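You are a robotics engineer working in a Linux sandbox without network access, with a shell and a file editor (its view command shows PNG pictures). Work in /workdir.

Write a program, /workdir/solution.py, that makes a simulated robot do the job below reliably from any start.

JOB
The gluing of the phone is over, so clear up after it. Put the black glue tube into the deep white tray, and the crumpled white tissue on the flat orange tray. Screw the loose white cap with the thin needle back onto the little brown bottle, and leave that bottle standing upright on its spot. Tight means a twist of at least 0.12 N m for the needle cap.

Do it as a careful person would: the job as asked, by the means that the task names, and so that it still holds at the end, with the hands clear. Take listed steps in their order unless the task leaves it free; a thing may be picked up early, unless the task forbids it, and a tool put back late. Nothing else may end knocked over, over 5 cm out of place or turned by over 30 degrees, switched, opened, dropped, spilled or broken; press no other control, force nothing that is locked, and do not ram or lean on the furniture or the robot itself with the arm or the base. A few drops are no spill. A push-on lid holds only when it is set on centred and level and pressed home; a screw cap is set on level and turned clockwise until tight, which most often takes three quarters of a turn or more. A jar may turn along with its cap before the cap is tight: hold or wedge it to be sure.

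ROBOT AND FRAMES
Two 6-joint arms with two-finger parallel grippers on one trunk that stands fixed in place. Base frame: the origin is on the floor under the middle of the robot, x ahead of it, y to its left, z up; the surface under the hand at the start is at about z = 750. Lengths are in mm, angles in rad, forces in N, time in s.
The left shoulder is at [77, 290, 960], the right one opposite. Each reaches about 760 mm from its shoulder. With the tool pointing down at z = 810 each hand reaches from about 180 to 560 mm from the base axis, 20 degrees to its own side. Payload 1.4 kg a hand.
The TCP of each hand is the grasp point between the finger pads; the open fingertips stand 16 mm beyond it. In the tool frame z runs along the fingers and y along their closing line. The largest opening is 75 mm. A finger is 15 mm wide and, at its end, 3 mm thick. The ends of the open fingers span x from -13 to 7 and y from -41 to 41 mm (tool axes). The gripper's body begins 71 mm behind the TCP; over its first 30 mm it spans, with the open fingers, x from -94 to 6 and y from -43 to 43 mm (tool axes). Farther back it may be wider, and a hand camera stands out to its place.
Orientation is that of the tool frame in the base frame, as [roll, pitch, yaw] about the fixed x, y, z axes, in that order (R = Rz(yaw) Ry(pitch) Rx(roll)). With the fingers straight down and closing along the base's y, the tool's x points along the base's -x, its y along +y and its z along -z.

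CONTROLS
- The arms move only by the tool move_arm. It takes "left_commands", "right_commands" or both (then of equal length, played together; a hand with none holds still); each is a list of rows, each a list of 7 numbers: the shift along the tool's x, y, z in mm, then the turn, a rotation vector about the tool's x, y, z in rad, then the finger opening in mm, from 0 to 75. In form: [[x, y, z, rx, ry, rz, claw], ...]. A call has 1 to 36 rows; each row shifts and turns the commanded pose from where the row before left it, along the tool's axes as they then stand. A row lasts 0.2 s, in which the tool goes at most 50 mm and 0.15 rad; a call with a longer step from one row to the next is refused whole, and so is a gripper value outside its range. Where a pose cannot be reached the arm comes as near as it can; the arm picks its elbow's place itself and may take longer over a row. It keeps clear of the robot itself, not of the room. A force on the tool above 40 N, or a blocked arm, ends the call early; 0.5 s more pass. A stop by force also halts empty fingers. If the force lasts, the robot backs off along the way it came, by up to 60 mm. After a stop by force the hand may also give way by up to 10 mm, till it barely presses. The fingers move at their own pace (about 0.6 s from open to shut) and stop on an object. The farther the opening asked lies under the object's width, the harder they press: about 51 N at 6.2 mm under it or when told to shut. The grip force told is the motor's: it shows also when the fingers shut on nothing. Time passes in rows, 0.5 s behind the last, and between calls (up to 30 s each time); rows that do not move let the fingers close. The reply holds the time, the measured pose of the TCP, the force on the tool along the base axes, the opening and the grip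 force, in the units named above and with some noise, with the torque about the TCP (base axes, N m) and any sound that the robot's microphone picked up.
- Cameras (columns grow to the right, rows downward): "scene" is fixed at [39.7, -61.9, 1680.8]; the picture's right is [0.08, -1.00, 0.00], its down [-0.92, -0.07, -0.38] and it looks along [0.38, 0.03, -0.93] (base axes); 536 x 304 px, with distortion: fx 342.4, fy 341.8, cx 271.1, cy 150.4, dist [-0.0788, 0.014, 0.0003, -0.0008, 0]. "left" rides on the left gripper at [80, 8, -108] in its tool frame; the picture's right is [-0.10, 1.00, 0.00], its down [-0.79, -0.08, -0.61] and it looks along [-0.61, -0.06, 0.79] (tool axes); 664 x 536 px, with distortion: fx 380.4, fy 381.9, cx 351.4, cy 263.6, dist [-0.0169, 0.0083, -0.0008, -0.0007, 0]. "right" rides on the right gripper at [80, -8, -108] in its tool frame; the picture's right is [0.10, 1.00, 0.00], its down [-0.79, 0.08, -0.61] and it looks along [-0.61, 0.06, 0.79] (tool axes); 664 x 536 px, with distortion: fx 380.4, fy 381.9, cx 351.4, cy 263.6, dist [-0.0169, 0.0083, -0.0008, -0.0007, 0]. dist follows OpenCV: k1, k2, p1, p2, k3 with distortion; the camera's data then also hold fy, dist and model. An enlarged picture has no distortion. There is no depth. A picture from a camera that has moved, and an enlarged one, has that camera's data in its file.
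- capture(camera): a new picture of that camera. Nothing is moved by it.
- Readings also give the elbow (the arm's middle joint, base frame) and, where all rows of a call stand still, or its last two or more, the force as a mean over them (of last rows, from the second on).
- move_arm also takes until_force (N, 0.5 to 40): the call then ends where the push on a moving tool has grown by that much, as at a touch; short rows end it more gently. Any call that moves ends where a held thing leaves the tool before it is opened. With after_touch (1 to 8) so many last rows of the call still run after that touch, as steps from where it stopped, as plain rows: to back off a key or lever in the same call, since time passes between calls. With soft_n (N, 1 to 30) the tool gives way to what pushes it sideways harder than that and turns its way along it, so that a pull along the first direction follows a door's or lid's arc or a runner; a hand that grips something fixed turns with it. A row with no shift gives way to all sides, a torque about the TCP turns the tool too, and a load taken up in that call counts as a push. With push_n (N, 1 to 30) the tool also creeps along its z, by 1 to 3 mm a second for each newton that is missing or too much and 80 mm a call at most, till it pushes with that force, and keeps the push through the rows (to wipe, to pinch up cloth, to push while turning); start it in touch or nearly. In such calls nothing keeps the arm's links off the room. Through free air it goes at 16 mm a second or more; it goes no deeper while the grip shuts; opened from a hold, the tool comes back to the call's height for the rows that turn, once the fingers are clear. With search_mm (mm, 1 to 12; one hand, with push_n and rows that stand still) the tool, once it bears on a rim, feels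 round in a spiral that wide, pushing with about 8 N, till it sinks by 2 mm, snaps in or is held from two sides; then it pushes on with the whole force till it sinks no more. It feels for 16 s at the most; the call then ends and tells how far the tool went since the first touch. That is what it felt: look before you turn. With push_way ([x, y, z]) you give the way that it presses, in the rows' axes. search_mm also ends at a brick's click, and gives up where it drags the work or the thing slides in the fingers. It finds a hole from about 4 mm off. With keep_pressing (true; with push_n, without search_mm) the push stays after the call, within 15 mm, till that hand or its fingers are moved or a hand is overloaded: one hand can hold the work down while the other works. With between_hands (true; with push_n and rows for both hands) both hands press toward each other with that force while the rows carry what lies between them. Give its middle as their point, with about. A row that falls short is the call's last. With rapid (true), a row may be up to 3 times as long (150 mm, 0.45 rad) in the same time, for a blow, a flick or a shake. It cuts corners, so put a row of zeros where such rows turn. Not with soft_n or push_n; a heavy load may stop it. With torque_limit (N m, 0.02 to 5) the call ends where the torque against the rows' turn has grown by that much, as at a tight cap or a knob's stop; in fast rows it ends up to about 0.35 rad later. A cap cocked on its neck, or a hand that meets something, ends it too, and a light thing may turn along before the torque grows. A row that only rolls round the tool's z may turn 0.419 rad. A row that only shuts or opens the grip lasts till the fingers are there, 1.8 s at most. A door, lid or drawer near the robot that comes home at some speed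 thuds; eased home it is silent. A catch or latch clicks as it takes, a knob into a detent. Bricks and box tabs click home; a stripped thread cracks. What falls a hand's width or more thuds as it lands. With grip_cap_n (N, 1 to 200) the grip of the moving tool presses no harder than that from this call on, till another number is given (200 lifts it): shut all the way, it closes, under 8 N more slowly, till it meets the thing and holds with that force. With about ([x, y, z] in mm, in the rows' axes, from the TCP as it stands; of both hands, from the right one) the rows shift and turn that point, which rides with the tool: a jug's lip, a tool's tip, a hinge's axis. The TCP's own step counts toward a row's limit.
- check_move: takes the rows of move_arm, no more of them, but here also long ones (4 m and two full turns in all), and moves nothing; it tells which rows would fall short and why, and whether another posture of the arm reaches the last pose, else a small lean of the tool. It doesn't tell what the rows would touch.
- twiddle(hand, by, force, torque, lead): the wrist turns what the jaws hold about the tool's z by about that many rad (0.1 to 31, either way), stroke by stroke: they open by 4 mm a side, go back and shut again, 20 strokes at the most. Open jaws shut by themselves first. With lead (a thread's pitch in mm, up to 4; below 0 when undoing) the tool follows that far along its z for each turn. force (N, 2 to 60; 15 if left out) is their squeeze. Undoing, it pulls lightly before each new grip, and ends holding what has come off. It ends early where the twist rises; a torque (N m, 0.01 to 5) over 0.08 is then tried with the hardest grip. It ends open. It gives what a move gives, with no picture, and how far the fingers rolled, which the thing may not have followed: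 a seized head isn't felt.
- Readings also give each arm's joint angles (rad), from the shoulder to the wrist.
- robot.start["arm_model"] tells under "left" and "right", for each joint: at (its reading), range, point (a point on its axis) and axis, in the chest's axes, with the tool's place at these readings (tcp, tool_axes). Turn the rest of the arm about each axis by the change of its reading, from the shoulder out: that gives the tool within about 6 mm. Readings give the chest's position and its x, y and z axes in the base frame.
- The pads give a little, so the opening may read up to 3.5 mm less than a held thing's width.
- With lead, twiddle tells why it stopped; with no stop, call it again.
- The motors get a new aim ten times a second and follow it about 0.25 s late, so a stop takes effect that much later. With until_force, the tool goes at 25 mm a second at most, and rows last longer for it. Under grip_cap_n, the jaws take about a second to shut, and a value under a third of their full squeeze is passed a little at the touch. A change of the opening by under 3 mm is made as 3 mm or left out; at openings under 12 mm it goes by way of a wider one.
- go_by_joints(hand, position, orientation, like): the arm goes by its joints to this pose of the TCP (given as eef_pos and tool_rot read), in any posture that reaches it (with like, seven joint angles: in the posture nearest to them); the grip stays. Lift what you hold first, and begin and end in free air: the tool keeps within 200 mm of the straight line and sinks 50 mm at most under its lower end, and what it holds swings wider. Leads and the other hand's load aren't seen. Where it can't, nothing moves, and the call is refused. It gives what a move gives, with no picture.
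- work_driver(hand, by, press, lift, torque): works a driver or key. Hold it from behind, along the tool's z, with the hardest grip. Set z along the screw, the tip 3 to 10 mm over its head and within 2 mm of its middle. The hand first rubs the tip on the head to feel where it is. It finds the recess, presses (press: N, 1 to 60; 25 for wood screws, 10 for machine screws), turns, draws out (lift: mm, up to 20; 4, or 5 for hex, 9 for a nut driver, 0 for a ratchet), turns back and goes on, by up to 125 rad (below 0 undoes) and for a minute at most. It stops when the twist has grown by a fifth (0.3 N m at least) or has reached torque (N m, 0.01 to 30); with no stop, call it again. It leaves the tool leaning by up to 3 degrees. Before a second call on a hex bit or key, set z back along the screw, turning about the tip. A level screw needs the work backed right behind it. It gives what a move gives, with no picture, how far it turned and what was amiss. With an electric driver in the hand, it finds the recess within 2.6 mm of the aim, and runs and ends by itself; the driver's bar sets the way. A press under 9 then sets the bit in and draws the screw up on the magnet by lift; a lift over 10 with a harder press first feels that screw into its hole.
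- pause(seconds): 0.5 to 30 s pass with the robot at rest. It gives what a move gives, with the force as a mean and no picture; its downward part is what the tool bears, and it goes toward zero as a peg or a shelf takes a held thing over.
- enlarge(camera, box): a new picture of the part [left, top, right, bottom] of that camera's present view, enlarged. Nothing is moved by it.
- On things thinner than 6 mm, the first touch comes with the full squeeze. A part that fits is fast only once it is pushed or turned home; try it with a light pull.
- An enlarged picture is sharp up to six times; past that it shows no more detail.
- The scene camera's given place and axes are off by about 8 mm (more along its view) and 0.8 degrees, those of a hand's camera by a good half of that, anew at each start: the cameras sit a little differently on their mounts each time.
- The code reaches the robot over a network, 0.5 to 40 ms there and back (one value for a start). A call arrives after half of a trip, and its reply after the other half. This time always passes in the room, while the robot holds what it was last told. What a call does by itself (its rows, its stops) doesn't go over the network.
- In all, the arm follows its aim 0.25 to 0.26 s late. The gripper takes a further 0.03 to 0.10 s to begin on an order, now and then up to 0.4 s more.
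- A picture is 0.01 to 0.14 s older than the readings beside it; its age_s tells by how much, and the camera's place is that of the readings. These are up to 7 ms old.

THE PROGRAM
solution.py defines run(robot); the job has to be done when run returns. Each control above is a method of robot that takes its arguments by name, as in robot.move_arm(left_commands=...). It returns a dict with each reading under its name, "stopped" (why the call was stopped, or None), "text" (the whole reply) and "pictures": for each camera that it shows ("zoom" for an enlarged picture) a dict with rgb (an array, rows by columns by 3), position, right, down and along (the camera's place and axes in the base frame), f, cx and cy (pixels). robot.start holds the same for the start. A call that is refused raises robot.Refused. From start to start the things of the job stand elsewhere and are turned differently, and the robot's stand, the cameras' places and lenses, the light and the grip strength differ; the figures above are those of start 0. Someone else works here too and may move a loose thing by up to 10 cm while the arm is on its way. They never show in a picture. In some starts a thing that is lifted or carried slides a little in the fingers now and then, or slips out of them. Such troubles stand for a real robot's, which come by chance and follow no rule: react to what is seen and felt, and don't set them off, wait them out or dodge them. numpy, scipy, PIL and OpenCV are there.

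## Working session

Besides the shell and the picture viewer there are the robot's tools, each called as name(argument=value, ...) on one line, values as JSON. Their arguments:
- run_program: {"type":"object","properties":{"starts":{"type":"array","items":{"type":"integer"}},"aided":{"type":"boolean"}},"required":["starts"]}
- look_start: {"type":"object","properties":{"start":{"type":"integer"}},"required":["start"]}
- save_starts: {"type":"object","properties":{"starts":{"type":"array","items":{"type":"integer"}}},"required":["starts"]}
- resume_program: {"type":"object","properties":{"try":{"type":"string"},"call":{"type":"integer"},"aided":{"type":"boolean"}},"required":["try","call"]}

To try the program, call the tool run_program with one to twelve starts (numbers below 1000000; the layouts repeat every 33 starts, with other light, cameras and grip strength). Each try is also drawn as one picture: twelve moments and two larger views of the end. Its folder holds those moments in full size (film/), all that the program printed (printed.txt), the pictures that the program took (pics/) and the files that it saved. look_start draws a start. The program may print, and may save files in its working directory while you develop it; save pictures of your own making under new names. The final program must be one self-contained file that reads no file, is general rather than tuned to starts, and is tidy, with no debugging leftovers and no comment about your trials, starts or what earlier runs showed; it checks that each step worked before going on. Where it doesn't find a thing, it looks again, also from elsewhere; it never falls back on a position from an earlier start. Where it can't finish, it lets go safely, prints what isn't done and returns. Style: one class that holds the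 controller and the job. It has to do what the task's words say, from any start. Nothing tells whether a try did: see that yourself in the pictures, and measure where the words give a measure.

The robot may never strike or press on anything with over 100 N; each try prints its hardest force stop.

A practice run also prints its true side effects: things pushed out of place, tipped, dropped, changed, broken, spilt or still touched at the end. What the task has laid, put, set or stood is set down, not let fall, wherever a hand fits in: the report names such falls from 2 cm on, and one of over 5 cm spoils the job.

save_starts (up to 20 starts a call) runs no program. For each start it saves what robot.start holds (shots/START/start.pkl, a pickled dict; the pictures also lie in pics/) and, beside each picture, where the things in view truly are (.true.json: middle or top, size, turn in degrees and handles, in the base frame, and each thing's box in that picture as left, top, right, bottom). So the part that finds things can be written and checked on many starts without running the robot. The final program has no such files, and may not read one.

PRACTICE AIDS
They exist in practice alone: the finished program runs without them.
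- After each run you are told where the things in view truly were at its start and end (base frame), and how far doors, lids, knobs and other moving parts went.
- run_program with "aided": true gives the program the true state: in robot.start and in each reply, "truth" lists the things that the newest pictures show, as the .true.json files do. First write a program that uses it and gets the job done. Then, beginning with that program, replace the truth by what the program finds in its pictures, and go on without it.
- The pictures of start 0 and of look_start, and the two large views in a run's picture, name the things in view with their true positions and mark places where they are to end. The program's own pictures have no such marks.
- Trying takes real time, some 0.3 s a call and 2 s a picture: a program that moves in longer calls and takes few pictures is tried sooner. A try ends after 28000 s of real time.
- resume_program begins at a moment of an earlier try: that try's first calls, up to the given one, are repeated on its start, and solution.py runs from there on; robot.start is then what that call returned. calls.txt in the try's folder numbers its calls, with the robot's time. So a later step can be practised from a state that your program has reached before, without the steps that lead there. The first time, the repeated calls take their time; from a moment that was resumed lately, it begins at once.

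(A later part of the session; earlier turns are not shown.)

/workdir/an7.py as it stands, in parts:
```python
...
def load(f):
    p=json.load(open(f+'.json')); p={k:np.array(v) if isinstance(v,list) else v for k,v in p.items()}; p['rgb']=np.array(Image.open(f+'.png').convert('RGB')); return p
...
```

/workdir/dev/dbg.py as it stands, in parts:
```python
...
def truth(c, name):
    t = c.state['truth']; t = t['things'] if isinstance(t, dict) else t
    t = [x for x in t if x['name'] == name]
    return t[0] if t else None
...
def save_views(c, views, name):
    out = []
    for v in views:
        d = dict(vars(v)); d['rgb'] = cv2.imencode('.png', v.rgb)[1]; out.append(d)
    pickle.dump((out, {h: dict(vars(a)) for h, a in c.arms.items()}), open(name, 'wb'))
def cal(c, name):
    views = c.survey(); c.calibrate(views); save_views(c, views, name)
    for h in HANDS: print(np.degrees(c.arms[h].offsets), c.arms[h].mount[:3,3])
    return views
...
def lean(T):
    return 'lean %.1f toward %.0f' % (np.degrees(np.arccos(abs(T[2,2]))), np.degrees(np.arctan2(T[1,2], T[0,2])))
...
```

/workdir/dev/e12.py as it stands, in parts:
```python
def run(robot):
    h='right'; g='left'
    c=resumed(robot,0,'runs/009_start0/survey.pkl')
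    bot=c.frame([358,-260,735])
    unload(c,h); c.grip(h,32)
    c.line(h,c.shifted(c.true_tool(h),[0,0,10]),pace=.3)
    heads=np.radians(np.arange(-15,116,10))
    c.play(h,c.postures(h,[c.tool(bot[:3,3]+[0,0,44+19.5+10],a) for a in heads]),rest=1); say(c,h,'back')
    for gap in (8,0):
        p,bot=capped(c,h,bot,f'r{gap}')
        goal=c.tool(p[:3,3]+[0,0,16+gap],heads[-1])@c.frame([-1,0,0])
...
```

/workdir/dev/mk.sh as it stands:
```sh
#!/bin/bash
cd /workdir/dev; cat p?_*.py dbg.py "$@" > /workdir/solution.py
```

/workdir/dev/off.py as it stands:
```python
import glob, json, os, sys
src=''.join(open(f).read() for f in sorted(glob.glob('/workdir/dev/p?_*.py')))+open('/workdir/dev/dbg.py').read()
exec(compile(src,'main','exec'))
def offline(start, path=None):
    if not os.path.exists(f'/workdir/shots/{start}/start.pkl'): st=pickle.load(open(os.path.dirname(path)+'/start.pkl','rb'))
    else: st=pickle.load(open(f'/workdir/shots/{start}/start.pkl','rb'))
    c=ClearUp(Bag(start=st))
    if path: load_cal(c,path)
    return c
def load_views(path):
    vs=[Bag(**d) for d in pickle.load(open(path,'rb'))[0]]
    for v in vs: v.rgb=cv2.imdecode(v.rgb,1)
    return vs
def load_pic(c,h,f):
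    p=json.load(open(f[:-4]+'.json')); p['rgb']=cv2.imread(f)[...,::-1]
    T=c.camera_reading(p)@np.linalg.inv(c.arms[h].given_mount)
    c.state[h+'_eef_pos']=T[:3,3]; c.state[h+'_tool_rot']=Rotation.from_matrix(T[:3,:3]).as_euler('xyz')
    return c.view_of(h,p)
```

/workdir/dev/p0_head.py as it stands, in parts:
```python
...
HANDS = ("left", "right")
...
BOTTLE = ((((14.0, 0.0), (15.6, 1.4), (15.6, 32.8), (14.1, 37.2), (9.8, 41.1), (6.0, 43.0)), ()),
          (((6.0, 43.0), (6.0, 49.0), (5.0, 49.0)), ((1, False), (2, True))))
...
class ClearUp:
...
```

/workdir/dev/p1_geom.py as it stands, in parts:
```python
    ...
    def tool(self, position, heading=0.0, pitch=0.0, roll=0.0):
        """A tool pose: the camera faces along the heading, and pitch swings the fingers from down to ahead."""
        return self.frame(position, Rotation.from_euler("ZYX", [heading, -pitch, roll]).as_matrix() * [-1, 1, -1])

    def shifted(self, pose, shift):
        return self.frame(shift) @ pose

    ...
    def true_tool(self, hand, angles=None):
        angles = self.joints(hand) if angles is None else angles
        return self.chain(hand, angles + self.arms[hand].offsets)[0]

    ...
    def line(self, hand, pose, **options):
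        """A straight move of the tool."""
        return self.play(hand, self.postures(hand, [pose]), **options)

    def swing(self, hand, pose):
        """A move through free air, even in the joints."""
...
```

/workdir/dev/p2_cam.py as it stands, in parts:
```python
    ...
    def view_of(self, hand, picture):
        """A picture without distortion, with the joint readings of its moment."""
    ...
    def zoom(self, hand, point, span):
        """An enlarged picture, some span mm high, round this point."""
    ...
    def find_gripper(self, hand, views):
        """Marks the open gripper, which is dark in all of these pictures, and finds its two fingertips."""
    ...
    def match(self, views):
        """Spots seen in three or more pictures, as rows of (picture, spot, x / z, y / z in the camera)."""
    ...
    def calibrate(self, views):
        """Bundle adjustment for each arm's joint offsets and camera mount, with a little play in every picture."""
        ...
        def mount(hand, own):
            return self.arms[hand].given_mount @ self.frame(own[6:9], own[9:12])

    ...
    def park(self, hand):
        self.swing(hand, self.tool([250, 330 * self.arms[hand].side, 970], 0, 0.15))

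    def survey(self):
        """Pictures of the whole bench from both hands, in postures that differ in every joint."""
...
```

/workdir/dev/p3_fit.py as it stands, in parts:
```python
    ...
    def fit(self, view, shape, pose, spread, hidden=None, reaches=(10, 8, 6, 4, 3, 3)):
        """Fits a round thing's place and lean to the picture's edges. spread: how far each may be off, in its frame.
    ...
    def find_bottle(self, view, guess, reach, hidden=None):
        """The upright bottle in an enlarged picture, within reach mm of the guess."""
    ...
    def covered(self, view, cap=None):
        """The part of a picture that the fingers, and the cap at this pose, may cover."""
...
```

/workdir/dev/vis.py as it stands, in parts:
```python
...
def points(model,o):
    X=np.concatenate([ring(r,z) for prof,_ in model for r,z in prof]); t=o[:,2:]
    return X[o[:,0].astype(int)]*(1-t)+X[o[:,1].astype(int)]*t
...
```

View /tmp/s.png

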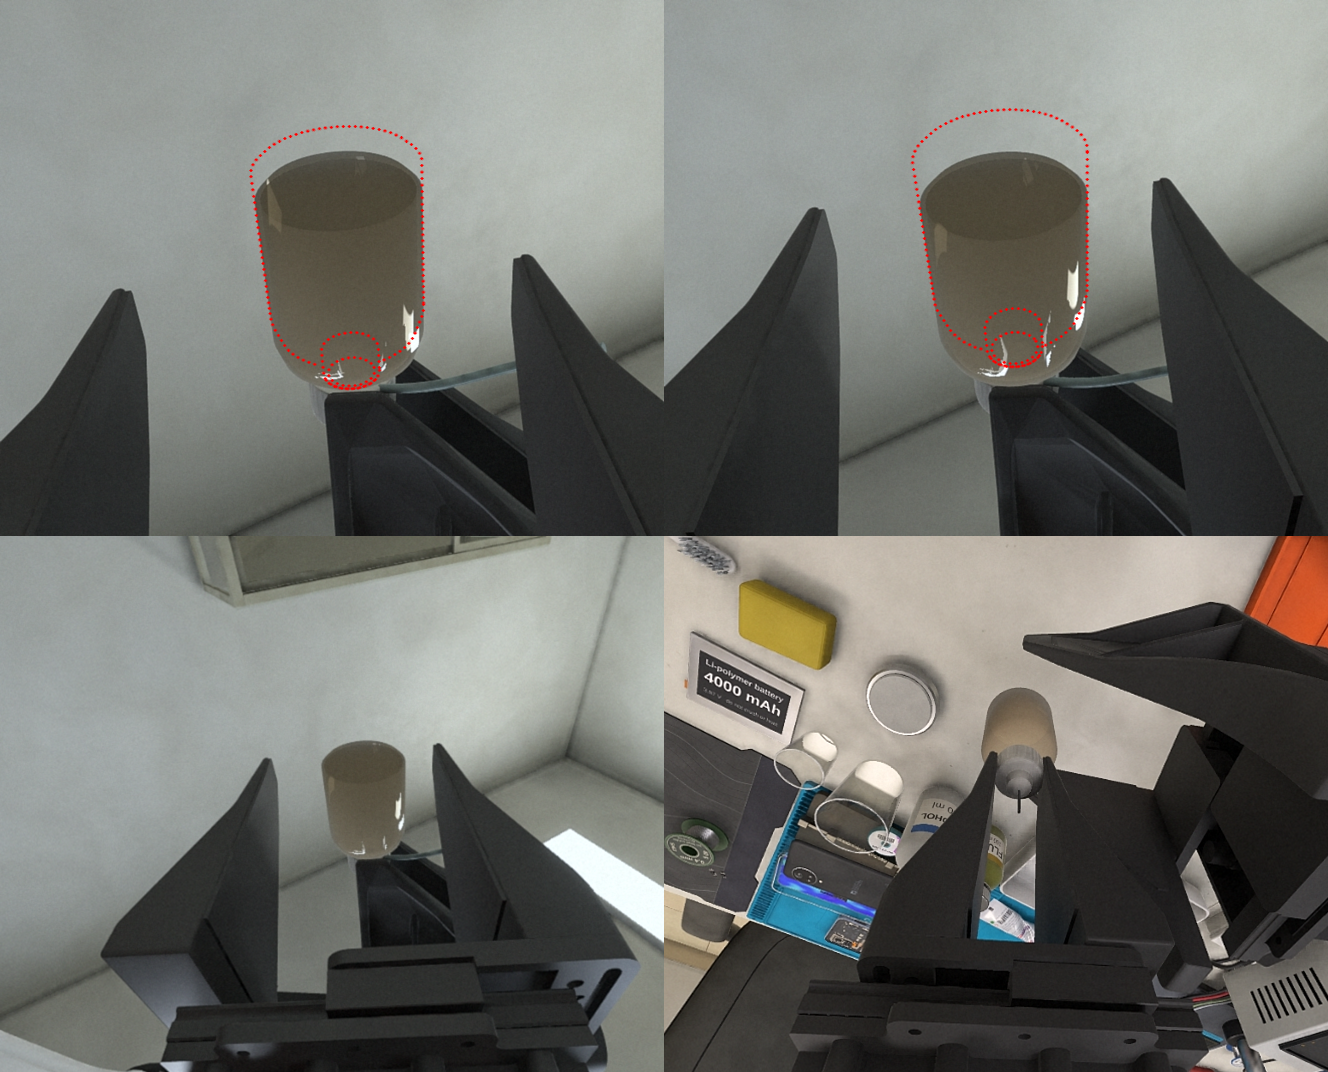

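```bash
cd /workdir; for f in runs/017_start0/pics/*.json; do python -c "
import json,sys; d=json.load(open('$f')); print('$f', d.get('position'), d.get('along'))"; done; ls runs/017_start0/film; tail -22 runs/017_start0/calls.txt
```

```text
runs/017_start0/pics/278_zoom.json [399.7, -330.1, 924.5] [-0.2686, 0.5405, -0.7973]
runs/017_start0/pics/283_zoom.json [406.4, -328.6, 925.1] [-0.2694, 0.5412, -0.7965]
runs/017_start0/pics/290_zoom.json [406.0, -328.2, 916.6] [-0.2684, 0.5446, -0.7945]
runs/017_start0/pics/293_zoom.json [274.1, -232.0, 1048.9] [0.5322, 0.3477, -0.7719]
runs/017_start0/pics/299_zoom.json [272.2, -54.0, 818.6] [0.3031, -0.7055, 0.6407]
runs/017_start0/pics/304_zoom.json [286.6, -80.3, 819.6] [0.3046, -0.7085, 0.6366]
runs/017_start0/pics/312_left.json [295.6, -95.5, 819.9] [0.3072, -0.7107, 0.6328]
runs/017_start0/pics/313_right.json [277.0, -235.8, 1049.2] [0.5547, 0.3132, -0.7708]
00_193s.png
01_204s.png
02_216s.png
03_216s.png
04_230s.png
05_244s.png
06_257s.png
07_272s.png
08_288s.png
09_288s.png
10_304s.png
11_304s.png
247 280.0 s enlarge
248 281.8 s move_arm
249 285.3 s move_arm
250 285.3 s enlarge
251 288.4 s move_arm
252 291.5 s move_arm
253 293.0 s move_arm
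254 293.9 s move_arm
255 293.9 s enlarge
256 295.1 s move_arm
257 296.1 s move_arm
258 297.0 s move_arm
259 297.9 s move_arm
260 297.9 s enlarge
261 299.1 s move_arm
262 300.0 s move_arm
263 300.9 s move_arm
264 301.9 s move_arm
265 302.8 s move_arm
266 303.7 s move_arm
267 303.7 s capture
268 303.8 s capture
```

View /workdir/runs/017_start0/film.png

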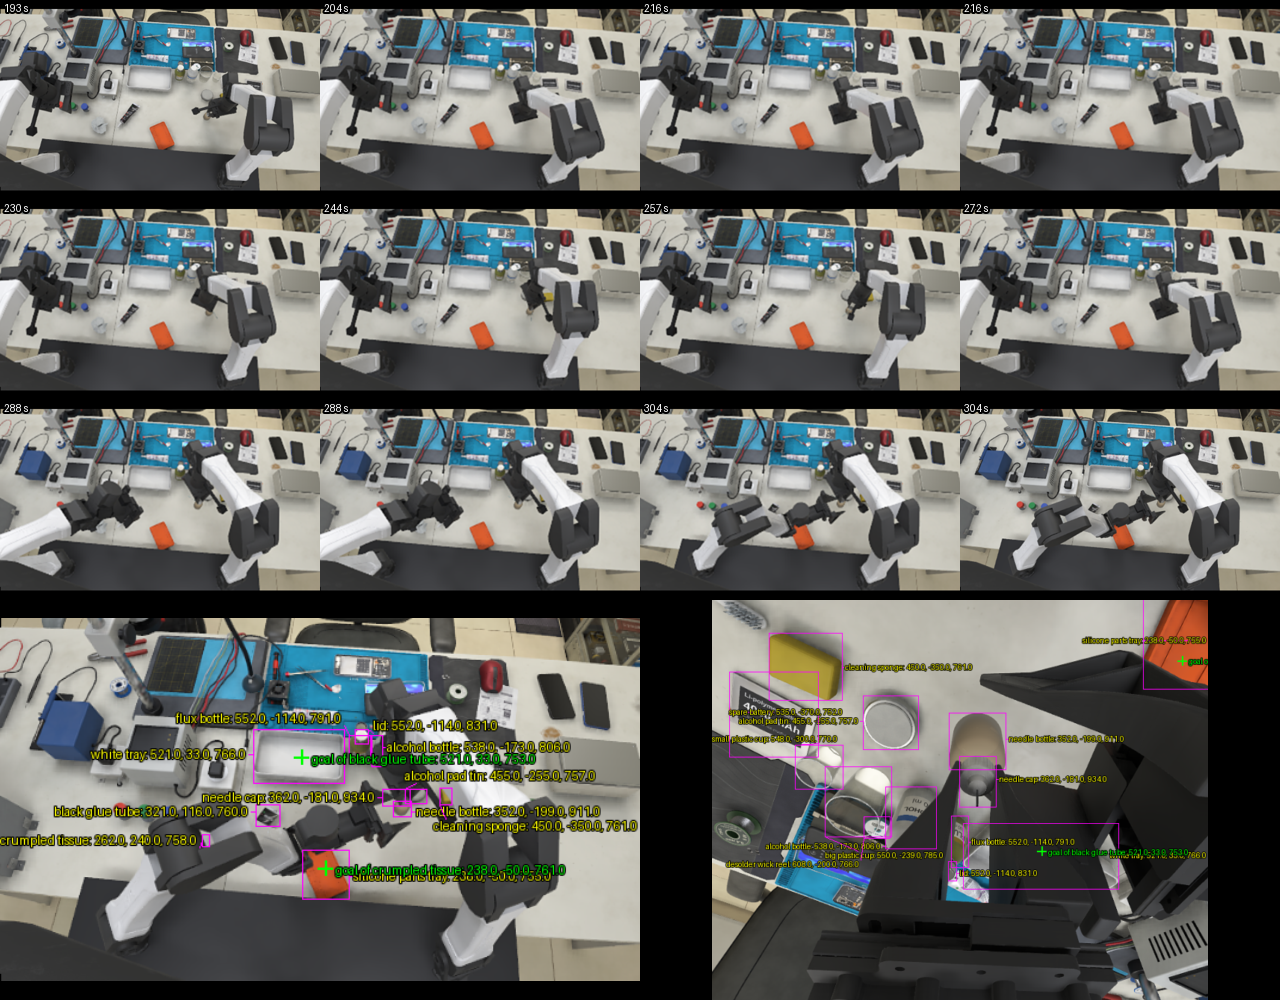

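```bash
cd /workdir; ls runs/007_start0 runs/008_start1 runs/008_start2 runs/009_start0 runs/006_start0; cat > /tmp/t5.py <<'EOF'
exec(open('/workdir/dev/off.py').read())
import matplotlib; matplotlib.use('Agg'); import matplotlib.pyplot as plt
fig,ax=plt.subplots(3,3,figsize=(18,12))
for r,(s,path) in enumerate(((0,'runs/009_start0/survey.pkl'),(1,'runs/008_start1/survey.pkl'),(2,'runs/008_start2/survey.pkl'))):
    c=offline(s); vs=load_views(path)
    for v in vs: v.tool=c.true_tool(v.hand,v.angles); v.pose=v.tool@c.arms[v.hand].mount
    c.calibrate(vs); d=c.dbg; P=d.points; n=np.bincount(d.spot)
    e=np.sqrt(np.bincount(d.spot,(d.err**2).sum(1))/n); ok=(e<0.8)
    print(s,len(P),ok.sum())
    for h in HANDS: print(np.degrees(c.arms[h].offsets), c.arms[h].mount[:3,3])
    k=ax[r,0].scatter(P[ok,1],P[ok,0],c=P[ok,2],s=n[ok]*2,vmin=735,vmax=785,cmap='jet'); ax[r,0].set_xlim(700,-700); ax[r,0].set_ylim(0,1000); plt.colorbar(k)
    ax[r,1].scatter(P[ok,0],P[ok,2],s=n[ok]); ax[r,1].set_xlim(100,1000); ax[r,1].set_ylim(720,800); ax[r,1].grid()
    ax[r,2].scatter(P[ok,1],P[ok,2],s=n[ok]); ax[r,2].set_xlim(-700,700); ax[r,2].set_ylim(720,800); ax[r,2].grid()
plt.tight_layout(); plt.savefig('/tmp/s.png',dpi=80)
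EOF
python /tmp/t5.py
```

```text
runs/006_start0:
calls.txt
film
film.png
log.pkl
pics
printed.txt
solution.py

runs/007_start0:
calls.txt
film
film.png
pics
printed.txt
solution.py
survey.pkl

runs/008_start1:
calls.txt
film
film.png
fr.pkl
pics
printed.txt
solution.py

runs/008_start2:
calls.txt
film
film.png
fr.pkl
pics
printed.txt
solution.py

runs/009_start0:
calls.txt
film
film.png
pics
printed.txt
solution.py
survey.pklTraceback (most recent call last):
  File "/tmp/t5.py", line 2, in <module>
    import matplotlib; matplotlib.use('Agg'); import matplotlib.pyplot as plt
    ^^^^^^^^^^^^^^^^^
ModuleNotFoundError: No module named 'matplotlib'
```

View /tmp/s.png

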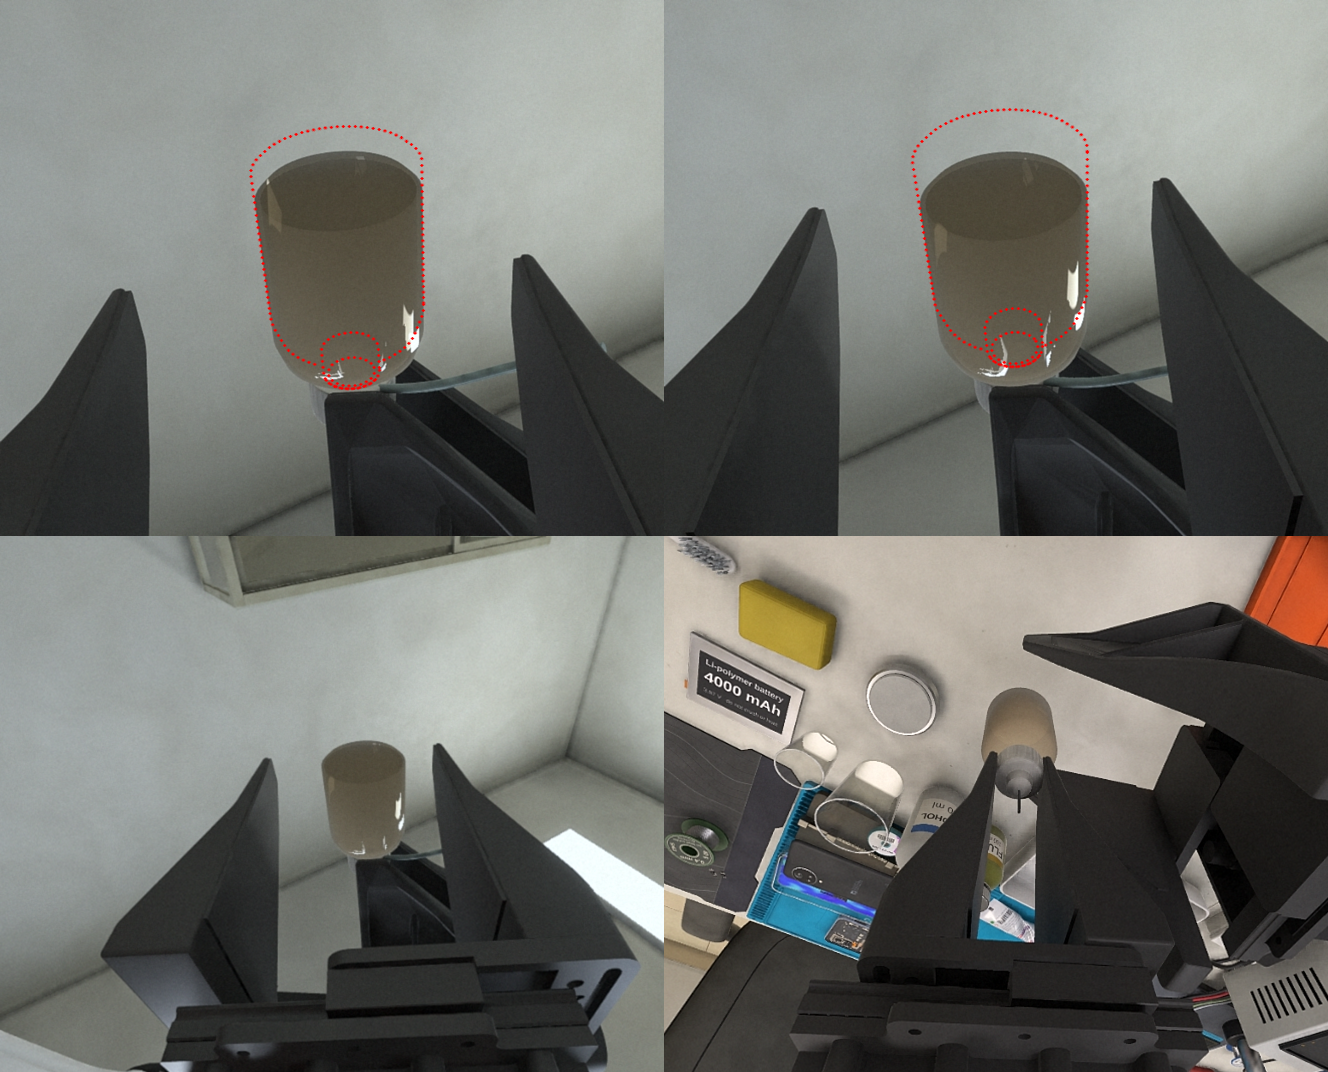

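```bash
cd /workdir; cat > dev/e13.py <<'EOF'
def run(robot):
    c=ClearUp(robot)
    pickle.dump(dict(robot.start),open('start.pkl','wb'))
    views=cal(c,'survey.pkl')
    out=[]
    def tb(name):
        t=truth(c,name); return None if t is None else np.array(t['centre'],float)
    for h,lst in (('right',((0,0,95),(60,30,90),(-60,10,80),(0,55,120))),('left',((0,35,100),(-25,55,120),(0,85,170)))):
        c.state.update(robot.capture(camera='scene')); b=tb('needle bottle')
        if b is None: b=[np.array(t['centre'],float) for t in robot.start['truth'] if t['name']=='needle bottle'][0]
        sh=c.arms[h].points[0]; az=np.arctan2(b[1]-sh[1],b[0]-sh[0])
        for dh,pitch,up in lst:
            hd=az+np.radians(dh); pos=np.r_[b[:2],750+up]-np.array([np.cos(hd),np.sin(hd),0])*pitch*1.3
            T=c.tool(pos,hd,np.radians(pitch))
            try:
                c.swing(h,c.shifted(T,[0,0,40])); c.line(h,T,rest=1)
            except Setback as e: print(e); continue
            r=robot.capture(camera=h); c.state.update(r); v=c.view_of(h,r['pictures'][h]); v.kind='full'; out.append(v)
            nb=tb('needle bottle')
            if nb is None: continue
            v=c.zoom(h,nb,90); v.kind='zoom'; v.bottle=nb; out.append(v)
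        c.line(h,c.shifted(c.true_tool(h),[0,0,60])); c.park(h)
    save_views(c,out,'near.pkl')
EOF
dev/mk.sh e13.py
```

```text
(no output)
```

run_program(starts=[0,1,2,3,14,22], aided=true)

```text
start 0: the program ran to its end; ended at 107 s after 91 calls; force stops 0; side effects: none; picture: runs/018_start0/film.png
truly, at the start (base frame, mm): black glue tube middle [321.0, 116.0, 760.0], turned -154.0 degrees; white tray top [521.0, 33.0, 753.0], turned 90.0 degrees; crumpled tissue middle [262.0, 240.0, 758.0]; silicone parts tray middle [238.0, -104.0, 755.0], turned 30.0 degrees; needle bottle middle [347.0, -251.0, 774.0], turned 59.0 degrees; cap of the black glue tube middle [270.0, 146.0, 766.0], turned -154.0 degrees; lid middle [538.0, -173.0, 860.0], turned -90.0 degrees; power supply plug middle [455.0, 225.0, 783.0], turned 90.0 degrees; alcohol pad tin middle [455.0, -255.0, 757.0], turned 90.0 degrees; needle cap middle [345.0, -63.0, 763.0], turned 93.0 degrees; lid middle [340.0, 320.0, 782.0], turned 90.0 degrees; alcohol bottle middle [538.0, -173.0, 806.0], turned -90.0 degrees; lid middle [552.0, -114.0, 831.0], turned -90.0 degrees; cleaning sponge middle [450.0, -350.0, 761.0]; solder paste jar middle [340.0, 320.0, 767.0], turned 90.0 degrees; big plastic cup middle [550.0, -239.0, 785.0], turned 90.0 degrees
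truly, at the end (base frame, mm): black glue tube middle [321.0, 116.0, 760.0], turned -154.0 degrees; white tray top [521.0, 33.0, 753.0], turned 90.0 degrees; crumpled tissue middle [262.0, 240.0, 758.0]; silicone parts tray middle [238.0, -104.0, 755.0], turned 30.0 degrees; needle bottle middle [347.0, -251.0, 774.0], turned 59.0 degrees; lid middle [340.0, 320.0, 782.0], turned 90.0 degrees; lid middle [340.0, 380.0, 782.0], turned 90.0 degrees; solder paste jar middle [340.0, 320.0, 767.0], turned 90.0 degrees; solder mask jar middle [340.0, 380.0, 767.0], turned 90.0 degrees; alcohol pad tin middle [455.0, -255.0, 757.0], turned 90.0 degrees; lid middle [340.0, 440.0, 782.0], turned 90.0 degrees; cleaning sponge middle [450.0, -350.0, 761.0]; needle cap middle [345.0, -63.0, 763.0], turned 93.0 degrees; cap of the black glue tube middle [270.0, 146.0, 766.0], turned -154.0 degrees; lid middle [538.0, -173.0, 860.0], turned -90.0 degrees; power supply plug middle [455.0, 225.0, 783.0], turned 90.0 degrees
truly, parts that move: focus knob turns from -150 (shut) to 150 (open) degrees: -0.8 at the start, -0.8 to -0.8 on the way, -0.8 at the end
[-0.58  0.62  1.71 -0.4  -0.47  0.4 ] [  78.27    7.   -106.03]
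[ 0.09  1.    1.3  -0.64  0.03 -2.11] [  79.66   -9.6  -109.57]

start 1: the program ran to its end; ended at 110 s after 91 calls; force stops 0; side effects: none; picture: runs/018_start1/film.png
truly, at the start (base frame, mm): black glue tube middle [321.0, 116.0, 760.0], turned -154.0 degrees; white tray top [521.0, 33.0, 753.0], turned 90.0 degrees; crumpled tissue middle [262.0, 240.0, 758.0]; silicone parts tray middle [214.0, -76.0, 755.0], turned 171.0 degrees; needle bottle middle [343.0, -160.0, 774.0], turned 62.0 degrees; cap of the black glue tube middle [270.0, 146.0, 766.0], turned -154.0 degrees; needle cap middle [345.0, -63.0, 763.0], turned 93.0 degrees; power supply plug middle [455.0, 225.0, 783.0], turned 90.0 degrees; lid middle [538.0, -173.0, 860.0], turned -90.0 degrees; lid middle [340.0, 320.0, 782.0], turned 90.0 degrees; alcohol pad tin middle [455.0, -255.0, 757.0], turned 90.0 degrees; solder paste jar middle [340.0, 320.0, 767.0], turned 90.0 degrees; lid middle [552.0, -114.0, 831.0], turned -90.0 degrees; alcohol bottle middle [538.0, -173.0, 806.0], turned -90.0 degrees; power supply mains cord middle [481.0, 271.0, 763.0]; white tray middle [521.0, 33.0, 766.0], turned 90.0 degrees
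truly, at the end (base frame, mm): black glue tube middle [321.0, 116.0, 760.0], turned -154.0 degrees; white tray top [521.0, 33.0, 753.0], turned 90.0 degrees; crumpled tissue middle [262.0, 240.0, 758.0]; silicone parts tray middle [214.0, -76.0, 755.0], turned 171.0 degrees; needle bottle middle [343.0, -160.0, 774.0], turned 62.0 degrees; lid middle [340.0, 320.0, 782.0], turned 90.0 degrees; lid middle [340.0, 380.0, 782.0], turned 90.0 degrees; solder paste jar middle [340.0, 320.0, 767.0], turned 90.0 degrees; alcohol pad tin middle [455.0, -255.0, 757.0], turned 90.0 degrees; tip cleaner jar middle [340.0, 440.0, 767.0], turned 90.0 degrees; needle cap middle [345.0, -63.0, 763.0], turned 93.0 degrees; cleaning sponge middle [450.0, -350.0, 761.0]; cap of the black glue tube middle [270.0, 146.0, 766.0], turned -154.0 degrees; lid middle [538.0, -173.0, 860.0], turned -90.0 degrees; power supply plug middle [455.0, 225.0, 783.0], turned 90.0 degrees; bench power supply middle [487.0, 368.0, 803.0], turned 90.0 degrees
truly, parts that move: focus knob turns from -150 (shut) to 150 (open) degrees: -0.8 at the start, -0.8 to -0.8 on the way, -0.8 at the end
[ 0.19  0.84  0.74 -2.01  0.08 -1.88] [  86.19    4.89 -111.64]
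[-1.14  0.67  1.19 -1.79 -2.78 -3.99] [  80.33   -7.72 -114.39]

start 2: the program ran to its end; ended at 111 s after 91 calls; force stops 0; side effects: none; picture: runs/018_start2/film.png
truly, at the start (base frame, mm): black glue tube middle [321.0, 66.0, 760.0], turned -154.0 degrees; white tray top [521.0, -17.0, 753.0], turned 90.0 degrees; crumpled tissue middle [262.0, 190.0, 758.0]; silicone parts tray middle [246.0, -201.0, 755.0], turned -117.0 degrees; needle bottle middle [398.0, -204.0, 774.0], turned -90.0 degrees; lid middle [340.0, 390.0, 782.0], turned 90.0 degrees; lid middle [538.0, -223.0, 860.0], turned -90.0 degrees; lid middle [340.0, 330.0, 782.0], turned 90.0 degrees; tip cleaner jar middle [340.0, 390.0, 767.0], turned 90.0 degrees; solder mask jar middle [340.0, 330.0, 767.0], turned 90.0 degrees; needle cap middle [345.0, -113.0, 763.0], turned 93.0 degrees; lid middle [340.0, 270.0, 782.0], turned 90.0 degrees; lid middle [552.0, -164.0, 831.0], turned -90.0 degrees; alcohol pad tin middle [455.0, -305.0, 757.0], turned 90.0 degrees; alcohol bottle middle [538.0, -223.0, 806.0], turned -90.0 degrees; solder station plug middle [470.0, 455.0, 783.0], turned 90.0 degrees
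truly, at the end (base frame, mm): black glue tube middle [321.0, 66.0, 760.0], turned -154.0 degrees; white tray top [521.0, -17.0, 753.0], turned 90.0 degrees; crumpled tissue middle [262.0, 190.0, 758.0]; silicone parts tray middle [246.0, -201.0, 755.0], turned -117.0 degrees; needle bottle middle [398.0, -204.0, 774.0], turned -90.0 degrees; lid middle [340.0, 330.0, 782.0], turned 90.0 degrees; lid middle [340.0, 270.0, 782.0], turned 90.0 degrees; solder mask jar middle [340.0, 330.0, 767.0], turned 90.0 degrees; solder paste jar middle [340.0, 270.0, 767.0], turned 90.0 degrees; bench power supply middle [487.0, 318.0, 803.0], turned 90.0 degrees; alcohol pad tin middle [455.0, -305.0, 757.0], turned 90.0 degrees; cleaning sponge middle [450.0, -400.0, 761.0]; power supply plug middle [455.0, 175.0, 783.0], turned 90.0 degrees; cap of the black glue tube middle [270.0, 96.0, 766.0], turned -154.0 degrees; lid middle [538.0, -223.0, 860.0], turned -90.0 degrees; needle cap middle [345.0, -113.0, 763.0], turned 93.0 degrees
truly, parts that move: focus knob turns from -150 (shut) to 150 (open) degrees: -0.8 at the start, -0.8 to -0.8 on the way, -0.8 at the end
[-0.01 -0.02  1.65 -0.46 -0.36  0.03] [  73.95    4.1  -107.81]
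[-0.01  0.4   1.23  0.17  1.09  0.82] [  83.89   -2.89 -106.05]

start 3: the program ran to its end; ended at 111 s after 91 calls; force stops 0; side effects: none; picture: runs/018_start3/film.png
truly, at the start (base frame, mm): black glue tube middle [592.0, 137.0, 760.0], turned 161.0 degrees; white tray top [654.0, -38.0, 753.0], turned -139.0 degrees; crumpled tissue middle [638.0, 267.0, 758.0]; silicone parts tray middle [442.0, 196.0, 755.0], turned 65.0 degrees; needle bottle middle [337.0, -150.0, 774.0], turned -89.0 degrees; alcohol pad tin middle [424.0, -219.0, 757.0], turned 45.0 degrees; lid middle [541.0, -220.0, 860.0], turned -135.0 degrees; cleaning sponge middle [353.0, -283.0, 761.0]; needle cap middle [482.0, -6.0, 763.0], turned 48.0 degrees; alcohol bottle middle [541.0, -220.0, 806.0], turned -135.0 degrees; big plastic cup middle [503.0, -275.0, 785.0], turned 45.0 degrees; lid middle [593.0, -188.0, 831.0], turned -135.0 degrees; small plastic cup middle [458.0, -317.0, 770.0], turned 45.0 degrees; flux bottle middle [593.0, -188.0, 791.0], turned -135.0 degrees; spare battery middle [399.0, -357.0, 752.0], turned 49.0 degrees; cap of the black glue tube middle [577.0, 195.0, 766.0], turned 161.0 degrees
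truly, at the end (base frame, mm): black glue tube middle [592.0, 137.0, 760.0], turned 161.0 degrees; white tray top [654.0, -38.0, 753.0], turned -139.0 degrees; crumpled tissue middle [638.0, 267.0, 758.0]; silicone parts tray middle [442.0, 196.0, 755.0], turned 65.0 degrees; needle bottle middle [337.0, -150.0, 774.0], turned -89.0 degrees; toothbrush middle [251.0, -378.0, 758.0], turned 49.0 degrees; cleaning sponge middle [353.0, -283.0, 761.0]; spare battery middle [307.0, -442.0, 752.0], turned 40.0 degrees; spare battery middle [399.0, -357.0, 752.0], turned 49.0 degrees; small plastic cup middle [458.0, -317.0, 770.0], turned 45.0 degrees; alcohol pad tin middle [424.0, -219.0, 757.0], turned 45.0 degrees; heating plate middle [170.0, -594.0, 790.0], turned 45.0 degrees; big plastic cup middle [503.0, -275.0, 785.0], turned 45.0 degrees; lid middle [541.0, -220.0, 860.0], turned -135.0 degrees; alcohol bottle middle [541.0, -220.0, 806.0], turned -135.0 degrees; desolder wick reel middle [571.0, -289.0, 766.0], turned 55.0 degrees
truly, parts that move: holder jaw slides from 0 (shut) to 35 (open) mm: -0 at the start, -0 to -0 on the way, -0 at the end
[-1.07  0.69  1.2   1.5   1.83  1.38] [  81.14    6.92 -110.63]
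[ 1.18  0.33  1.23 -2.28 -0.76 -0.46] [  80.03   -8.88 -111.46]

start 14: the program ran to its end; ended at 106 s after 87 calls; force stops 0; side effects: none; picture: runs/018_start14/film.png
truly, at the start (base frame, mm): black glue tube middle [321.0, 116.0, 760.0], turned -154.0 degrees; white tray top [521.0, 33.0, 753.0], turned 90.0 degrees; crumpled tissue middle [262.0, 240.0, 758.0]; silicone parts tray middle [253.0, -156.0, 755.0], turned 7.0 degrees; needle bottle middle [409.0, 1.0, 774.0], turned -96.0 degrees; cap of the black glue tube middle [270.0, 146.0, 766.0], turned -154.0 degrees; power supply plug middle [455.0, 225.0, 783.0], turned 90.0 degrees; lid middle [340.0, 320.0, 782.0], turned 90.0 degrees; solder paste jar middle [340.0, 320.0, 767.0], turned 90.0 degrees; needle cap middle [345.0, -63.0, 763.0], turned 93.0 degrees; lid middle [340.0, 380.0, 782.0], turned 90.0 degrees; power supply mains cord middle [481.0, 270.0, 763.0]; solder mask jar middle [340.0, 380.0, 767.0], turned 90.0 degrees; white tray middle [521.0, 33.0, 766.0], turned 90.0 degrees; test lead end middle [549.0, 174.0, 754.0], turned 90.0 degrees; bench power supply middle [487.0, 368.0, 803.0], turned 90.0 degrees
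truly, at the end (base frame, mm): black glue tube middle [321.0, 116.0, 760.0], turned -154.0 degrees; white tray top [521.0, 33.0, 753.0], turned 90.0 degrees; crumpled tissue middle [262.0, 240.0, 758.0]; silicone parts tray middle [253.0, -156.0, 755.0], turned 7.0 degrees; needle bottle middle [409.0, 1.0, 774.0], turned -96.0 degrees; lid middle [340.0, 320.0, 782.0], turned 90.0 degrees; lid middle [340.0, 380.0, 782.0], turned 90.0 degrees; solder paste jar middle [340.0, 320.0, 767.0], turned 90.0 degrees; solder mask jar middle [340.0, 380.0, 767.0], turned 90.0 degrees; lid middle [340.0, 440.0, 782.0], turned 90.0 degrees; tip cleaner jar middle [340.0, 440.0, 767.0], turned 90.0 degrees; power supply plug middle [455.0, 225.0, 783.0], turned 90.0 degrees; bench power supply middle [487.0, 368.0, 803.0], turned 90.0 degrees; cleaning sponge middle [450.0, -350.0, 761.0]; alcohol pad tin middle [455.0, -255.0, 757.0], turned 90.0 degrees; power supply mains cord middle [481.0, 270.0, 763.0]
truly, parts that move: focus knob turns from -150 (shut) to 150 (open) degrees: -0.8 at the start, -0.8 to -0.8 on the way, -0.8 at the end
[-1.06  0.67  1.44 -2.61 -0.24  1.04] [  87.68    3.83 -112.63]
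[ 0.62  0.81  0.85 -4.26 -0.64 -4.51] [  79.07   -6.2  -106.63]
the right arm does not reach [409.   1. 885.]

start 22: the program ran to its end; ended at 112 s after 91 calls; force stops 0; side effects: none; picture: runs/018_start22/film.png
truly, at the start (base frame, mm): black glue tube middle [592.0, 137.0, 760.0], turned 161.0 degrees; white tray top [675.0, -62.0, 753.0], turned 45.0 degrees; crumpled tissue middle [638.0, 267.0, 758.0]; silicone parts tray middle [320.0, 68.0, 755.0], turned 76.0 degrees; needle bottle middle [452.0, -67.0, 774.0], turned -6.0 degrees; alcohol pad tin middle [424.0, -219.0, 757.0], turned 45.0 degrees; cleaning sponge middle [353.0, -283.0, 761.0]; lid middle [541.0, -220.0, 860.0], turned -135.0 degrees; alcohol bottle middle [541.0, -220.0, 806.0], turned -135.0 degrees; big plastic cup middle [503.0, -275.0, 785.0], turned 45.0 degrees; needle cap middle [482.0, -6.0, 763.0], turned 48.0 degrees; small plastic cup middle [458.0, -317.0, 770.0], turned 45.0 degrees; lid middle [593.0, -188.0, 831.0], turned -135.0 degrees; spare battery middle [399.0, -357.0, 752.0], turned 49.0 degrees; flux bottle middle [593.0, -188.0, 791.0], turned -135.0 degrees; toothbrush middle [251.0, -378.0, 758.0], turned 49.0 degrees
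truly, at the end (base frame, mm): black glue tube middle [592.0, 137.0, 760.0], turned 161.0 degrees; white tray top [675.0, -62.0, 753.0], turned 45.0 degrees; crumpled tissue middle [638.0, 267.0, 758.0]; silicone parts tray middle [320.0, 68.0, 755.0], turned 76.0 degrees; needle bottle middle [452.0, -67.0, 774.0], turned -6.0 degrees; toothbrush middle [251.0, -378.0, 758.0], turned 49.0 degrees; cleaning sponge middle [353.0, -283.0, 761.0]; spare battery middle [307.0, -442.0, 752.0], turned 40.0 degrees; spare battery middle [399.0, -357.0, 752.0], turned 49.0 degrees; small plastic cup middle [458.0, -317.0, 770.0], turned 45.0 degrees; alcohol pad tin middle [424.0, -219.0, 757.0], turned 45.0 degrees; big plastic cup middle [503.0, -275.0, 785.0], turned 45.0 degrees; lid middle [541.0, -220.0, 860.0], turned -135.0 degrees; heating plate middle [170.0, -594.0, 790.0], turned 45.0 degrees; alcohol bottle middle [541.0, -220.0, 806.0], turned -135.0 degrees; heat dial middle [242.0, -624.0, 777.0], turned to 0.0 degrees (shut 0.0, open 180.0)
truly, parts that move: heat dial turns from 0 (shut) to 180 (open) degrees: 0 at the start, 0 to 0 on the way, 0 at the end; holder jaw slides from 0 (shut) to 35 (open) mm: -0 at the start, -0 to -0 on the way, -0 at the end
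[ 0.18  0.97  1.31 -0.9  -1.21  0.98] [  83.24    9.06 -109.33]
[-1.81  1.02  1.6   1.   -1.85  0.81] [  71.86    0.64 -103.42]
```

```bash
ls /workdir/runs
```

```text
003_start0
004_start0
005_start0
006_start0
007_start0
008_start1
008_start2
009_start0
010_start0
011_start0
012_start0
013_start0
014_start0
015_start0
016_start0
017_start0
018_start0
018_start1
018_start14
018_start2
018_start22
018_start3
```

```bash
cd /workdir; cat > /tmp/prep.py <<'EOF'
exec(open('/workdir/dev/off.py').read())
out={}
for s in (0,1,2,3,14,22):
    d=f'runs/018_start{s}/'
    c=offline(s,d+'survey.pkl'); rel=[]
    for v in load_views(d+'near.pkl'):
        if v.kind!='zoom': continue
        b=v.bottle*[1,1,0]+[0,0,750]
        p,share,score=c.find_bottle(v,b,25,c.covered(v))
        for _ in range(2): p,share=c.fit(v,BOTTLE,p,[6,6,6,.05,.05],c.covered(v))
        print(s,v.hand,p[:3,3]-b,lean(p),round(share,2),round(score,2))
        if share>.7: rel.append((v.hand,v.angles,np.linalg.inv(v.pose)@p,b))
    c=offline(s); vs=load_views(d+'survey.pkl')
    for v in vs: v.tool=c.true_tool(v.hand,v.angles); v.pose=v.tool@c.arms[v.hand].mount
    for h in HANDS: c.find_gripper(h,[v for v in vs if v.hand==h])
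    out[s]=(rel,c.match(vs))
pickle.dump(out,open('/tmp/prep.pkl','wb'))
EOF
python /tmp/prep.py
```

```text
0 right [ -9.39  -0.5  -10.83] lean 0.7 toward -4 0.98 1.77
0 right [ -9.18   0.46 -10.29] lean 1.2 toward -45 0.97 1.64
0 right [ -9.27  -0.82 -10.57] lean 0.9 toward 22 0.97 1.65
0 right [-6.92 -1.   -6.94] lean 3.7 toward 11 0.55 1.5
0 left [-7.83 -2.68 -9.74] lean 1.0 toward 56 0.92 1.62
0 left [-2.35 27.05  1.63] lean 10.2 toward -93 0.36 1.51
0 left [-33.94  22.18   0.  ] lean 0.0 toward 0 0.0 0.0
1 right [-2.58 -1.07 -9.45] lean 0.6 toward -9 0.98 1.84
1 right [-1.65 -0.28 -9.6 ] lean 1.1 toward -47 0.95 1.68
1 right [-1.04 -1.29 -9.28] lean 0.3 toward 2 0.96 1.7
1 right [ 0.82 -0.6  -8.92] lean 0.5 toward -81 0.99 1.68
1 left [ 1.15 -1.16 -7.98] lean 0.6 toward 83 0.99 1.74
1 left [ 1.61 -0.68 -7.51] lean 1.2 toward 75 0.95 1.7
1 left [-37.34  22.61   0.  ] lean 0.0 toward 0 0.0 0.0
2 right [-9.32 -3.68 -7.54] lean 0.5 toward 4 0.98 1.87
2 right [-9.37 -1.61 -7.58] lean 0.8 toward -55 0.97 1.76
2 right [-9.5  -2.11 -7.39] lean 0.5 toward 20 0.97 1.8
2 right [-8.17 -1.99 -6.28] lean 0.2 toward -139 0.97 1.81
2 left [-5.93 -1.69 -5.83] lean 0.8 toward 71 0.95 1.88
2 left [-6.86 -0.55 -5.28] lean 1.2 toward 67 0.99 1.57
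2 left [-35.8   16.61   0.  ] lean 0.0 toward 0 0.0 0.0
3 right [-5.06  7.35 -8.58] lean 0.8 toward -9 0.96 1.88
3 right [-5.06  8.32 -8.64] lean 1.1 toward -33 0.98 1.74
3 right [-4.2   7.49 -8.58] lean 0.5 toward -4 0.95 1.83
3 right [-1.48  8.19 -7.94] lean 0.5 toward -81 0.97 1.61
3 left [-1.06  8.8  -7.56] lean 0.7 toward 68 1.0 1.77
3 left [-1.74  9.16 -6.03] lean 1.0 toward 68 0.97 1.76
3 left [-35.98  21.37   0.  ] lean 0.0 toward 0 0.0 0.0
14 right [  4.55   6.08 -11.42] lean 1.0 toward -32 0.95 1.59
14 right [  5.51   5.64 -11.  ] lean 0.6 toward -20 0.99 1.64
14 right [-10.85 -12.88   0.97] lean 4.1 toward -128 0.34 1.47
14 left [  6.29   5.2  -11.12] lean 0.8 toward 56 0.98 1.53
14 left [-1.59 22.18 -4.15] lean 10.2 toward -62 0.37 1.41
14 left [-42.95  12.49   0.  ] lean 0.0 toward 0 0.0 0.0
22 right [ -9.83  -4.57 -11.11] lean 1.2 toward -13 0.95 1.7
22 right [-12.24  -6.04 -12.52] lean 1.4 toward -23 0.98 1.55
22 right [-11.2   -5.23 -12.66] lean 0.9 toward -2 0.98 1.6
22 right [-11.68  -8.27  -5.51] lean 1.5 toward 8 0.4 1.12
22 left [ -8.16  -5.51 -11.94] lean 0.8 toward 30 0.99 1.6
22 left [ -9.39  -6.77 -11.41] lean 1.1 toward 45 0.96 1.53
22 left [-41.56  12.45   0.  ] lean 0.0 toward 0 0.0 0.0
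```

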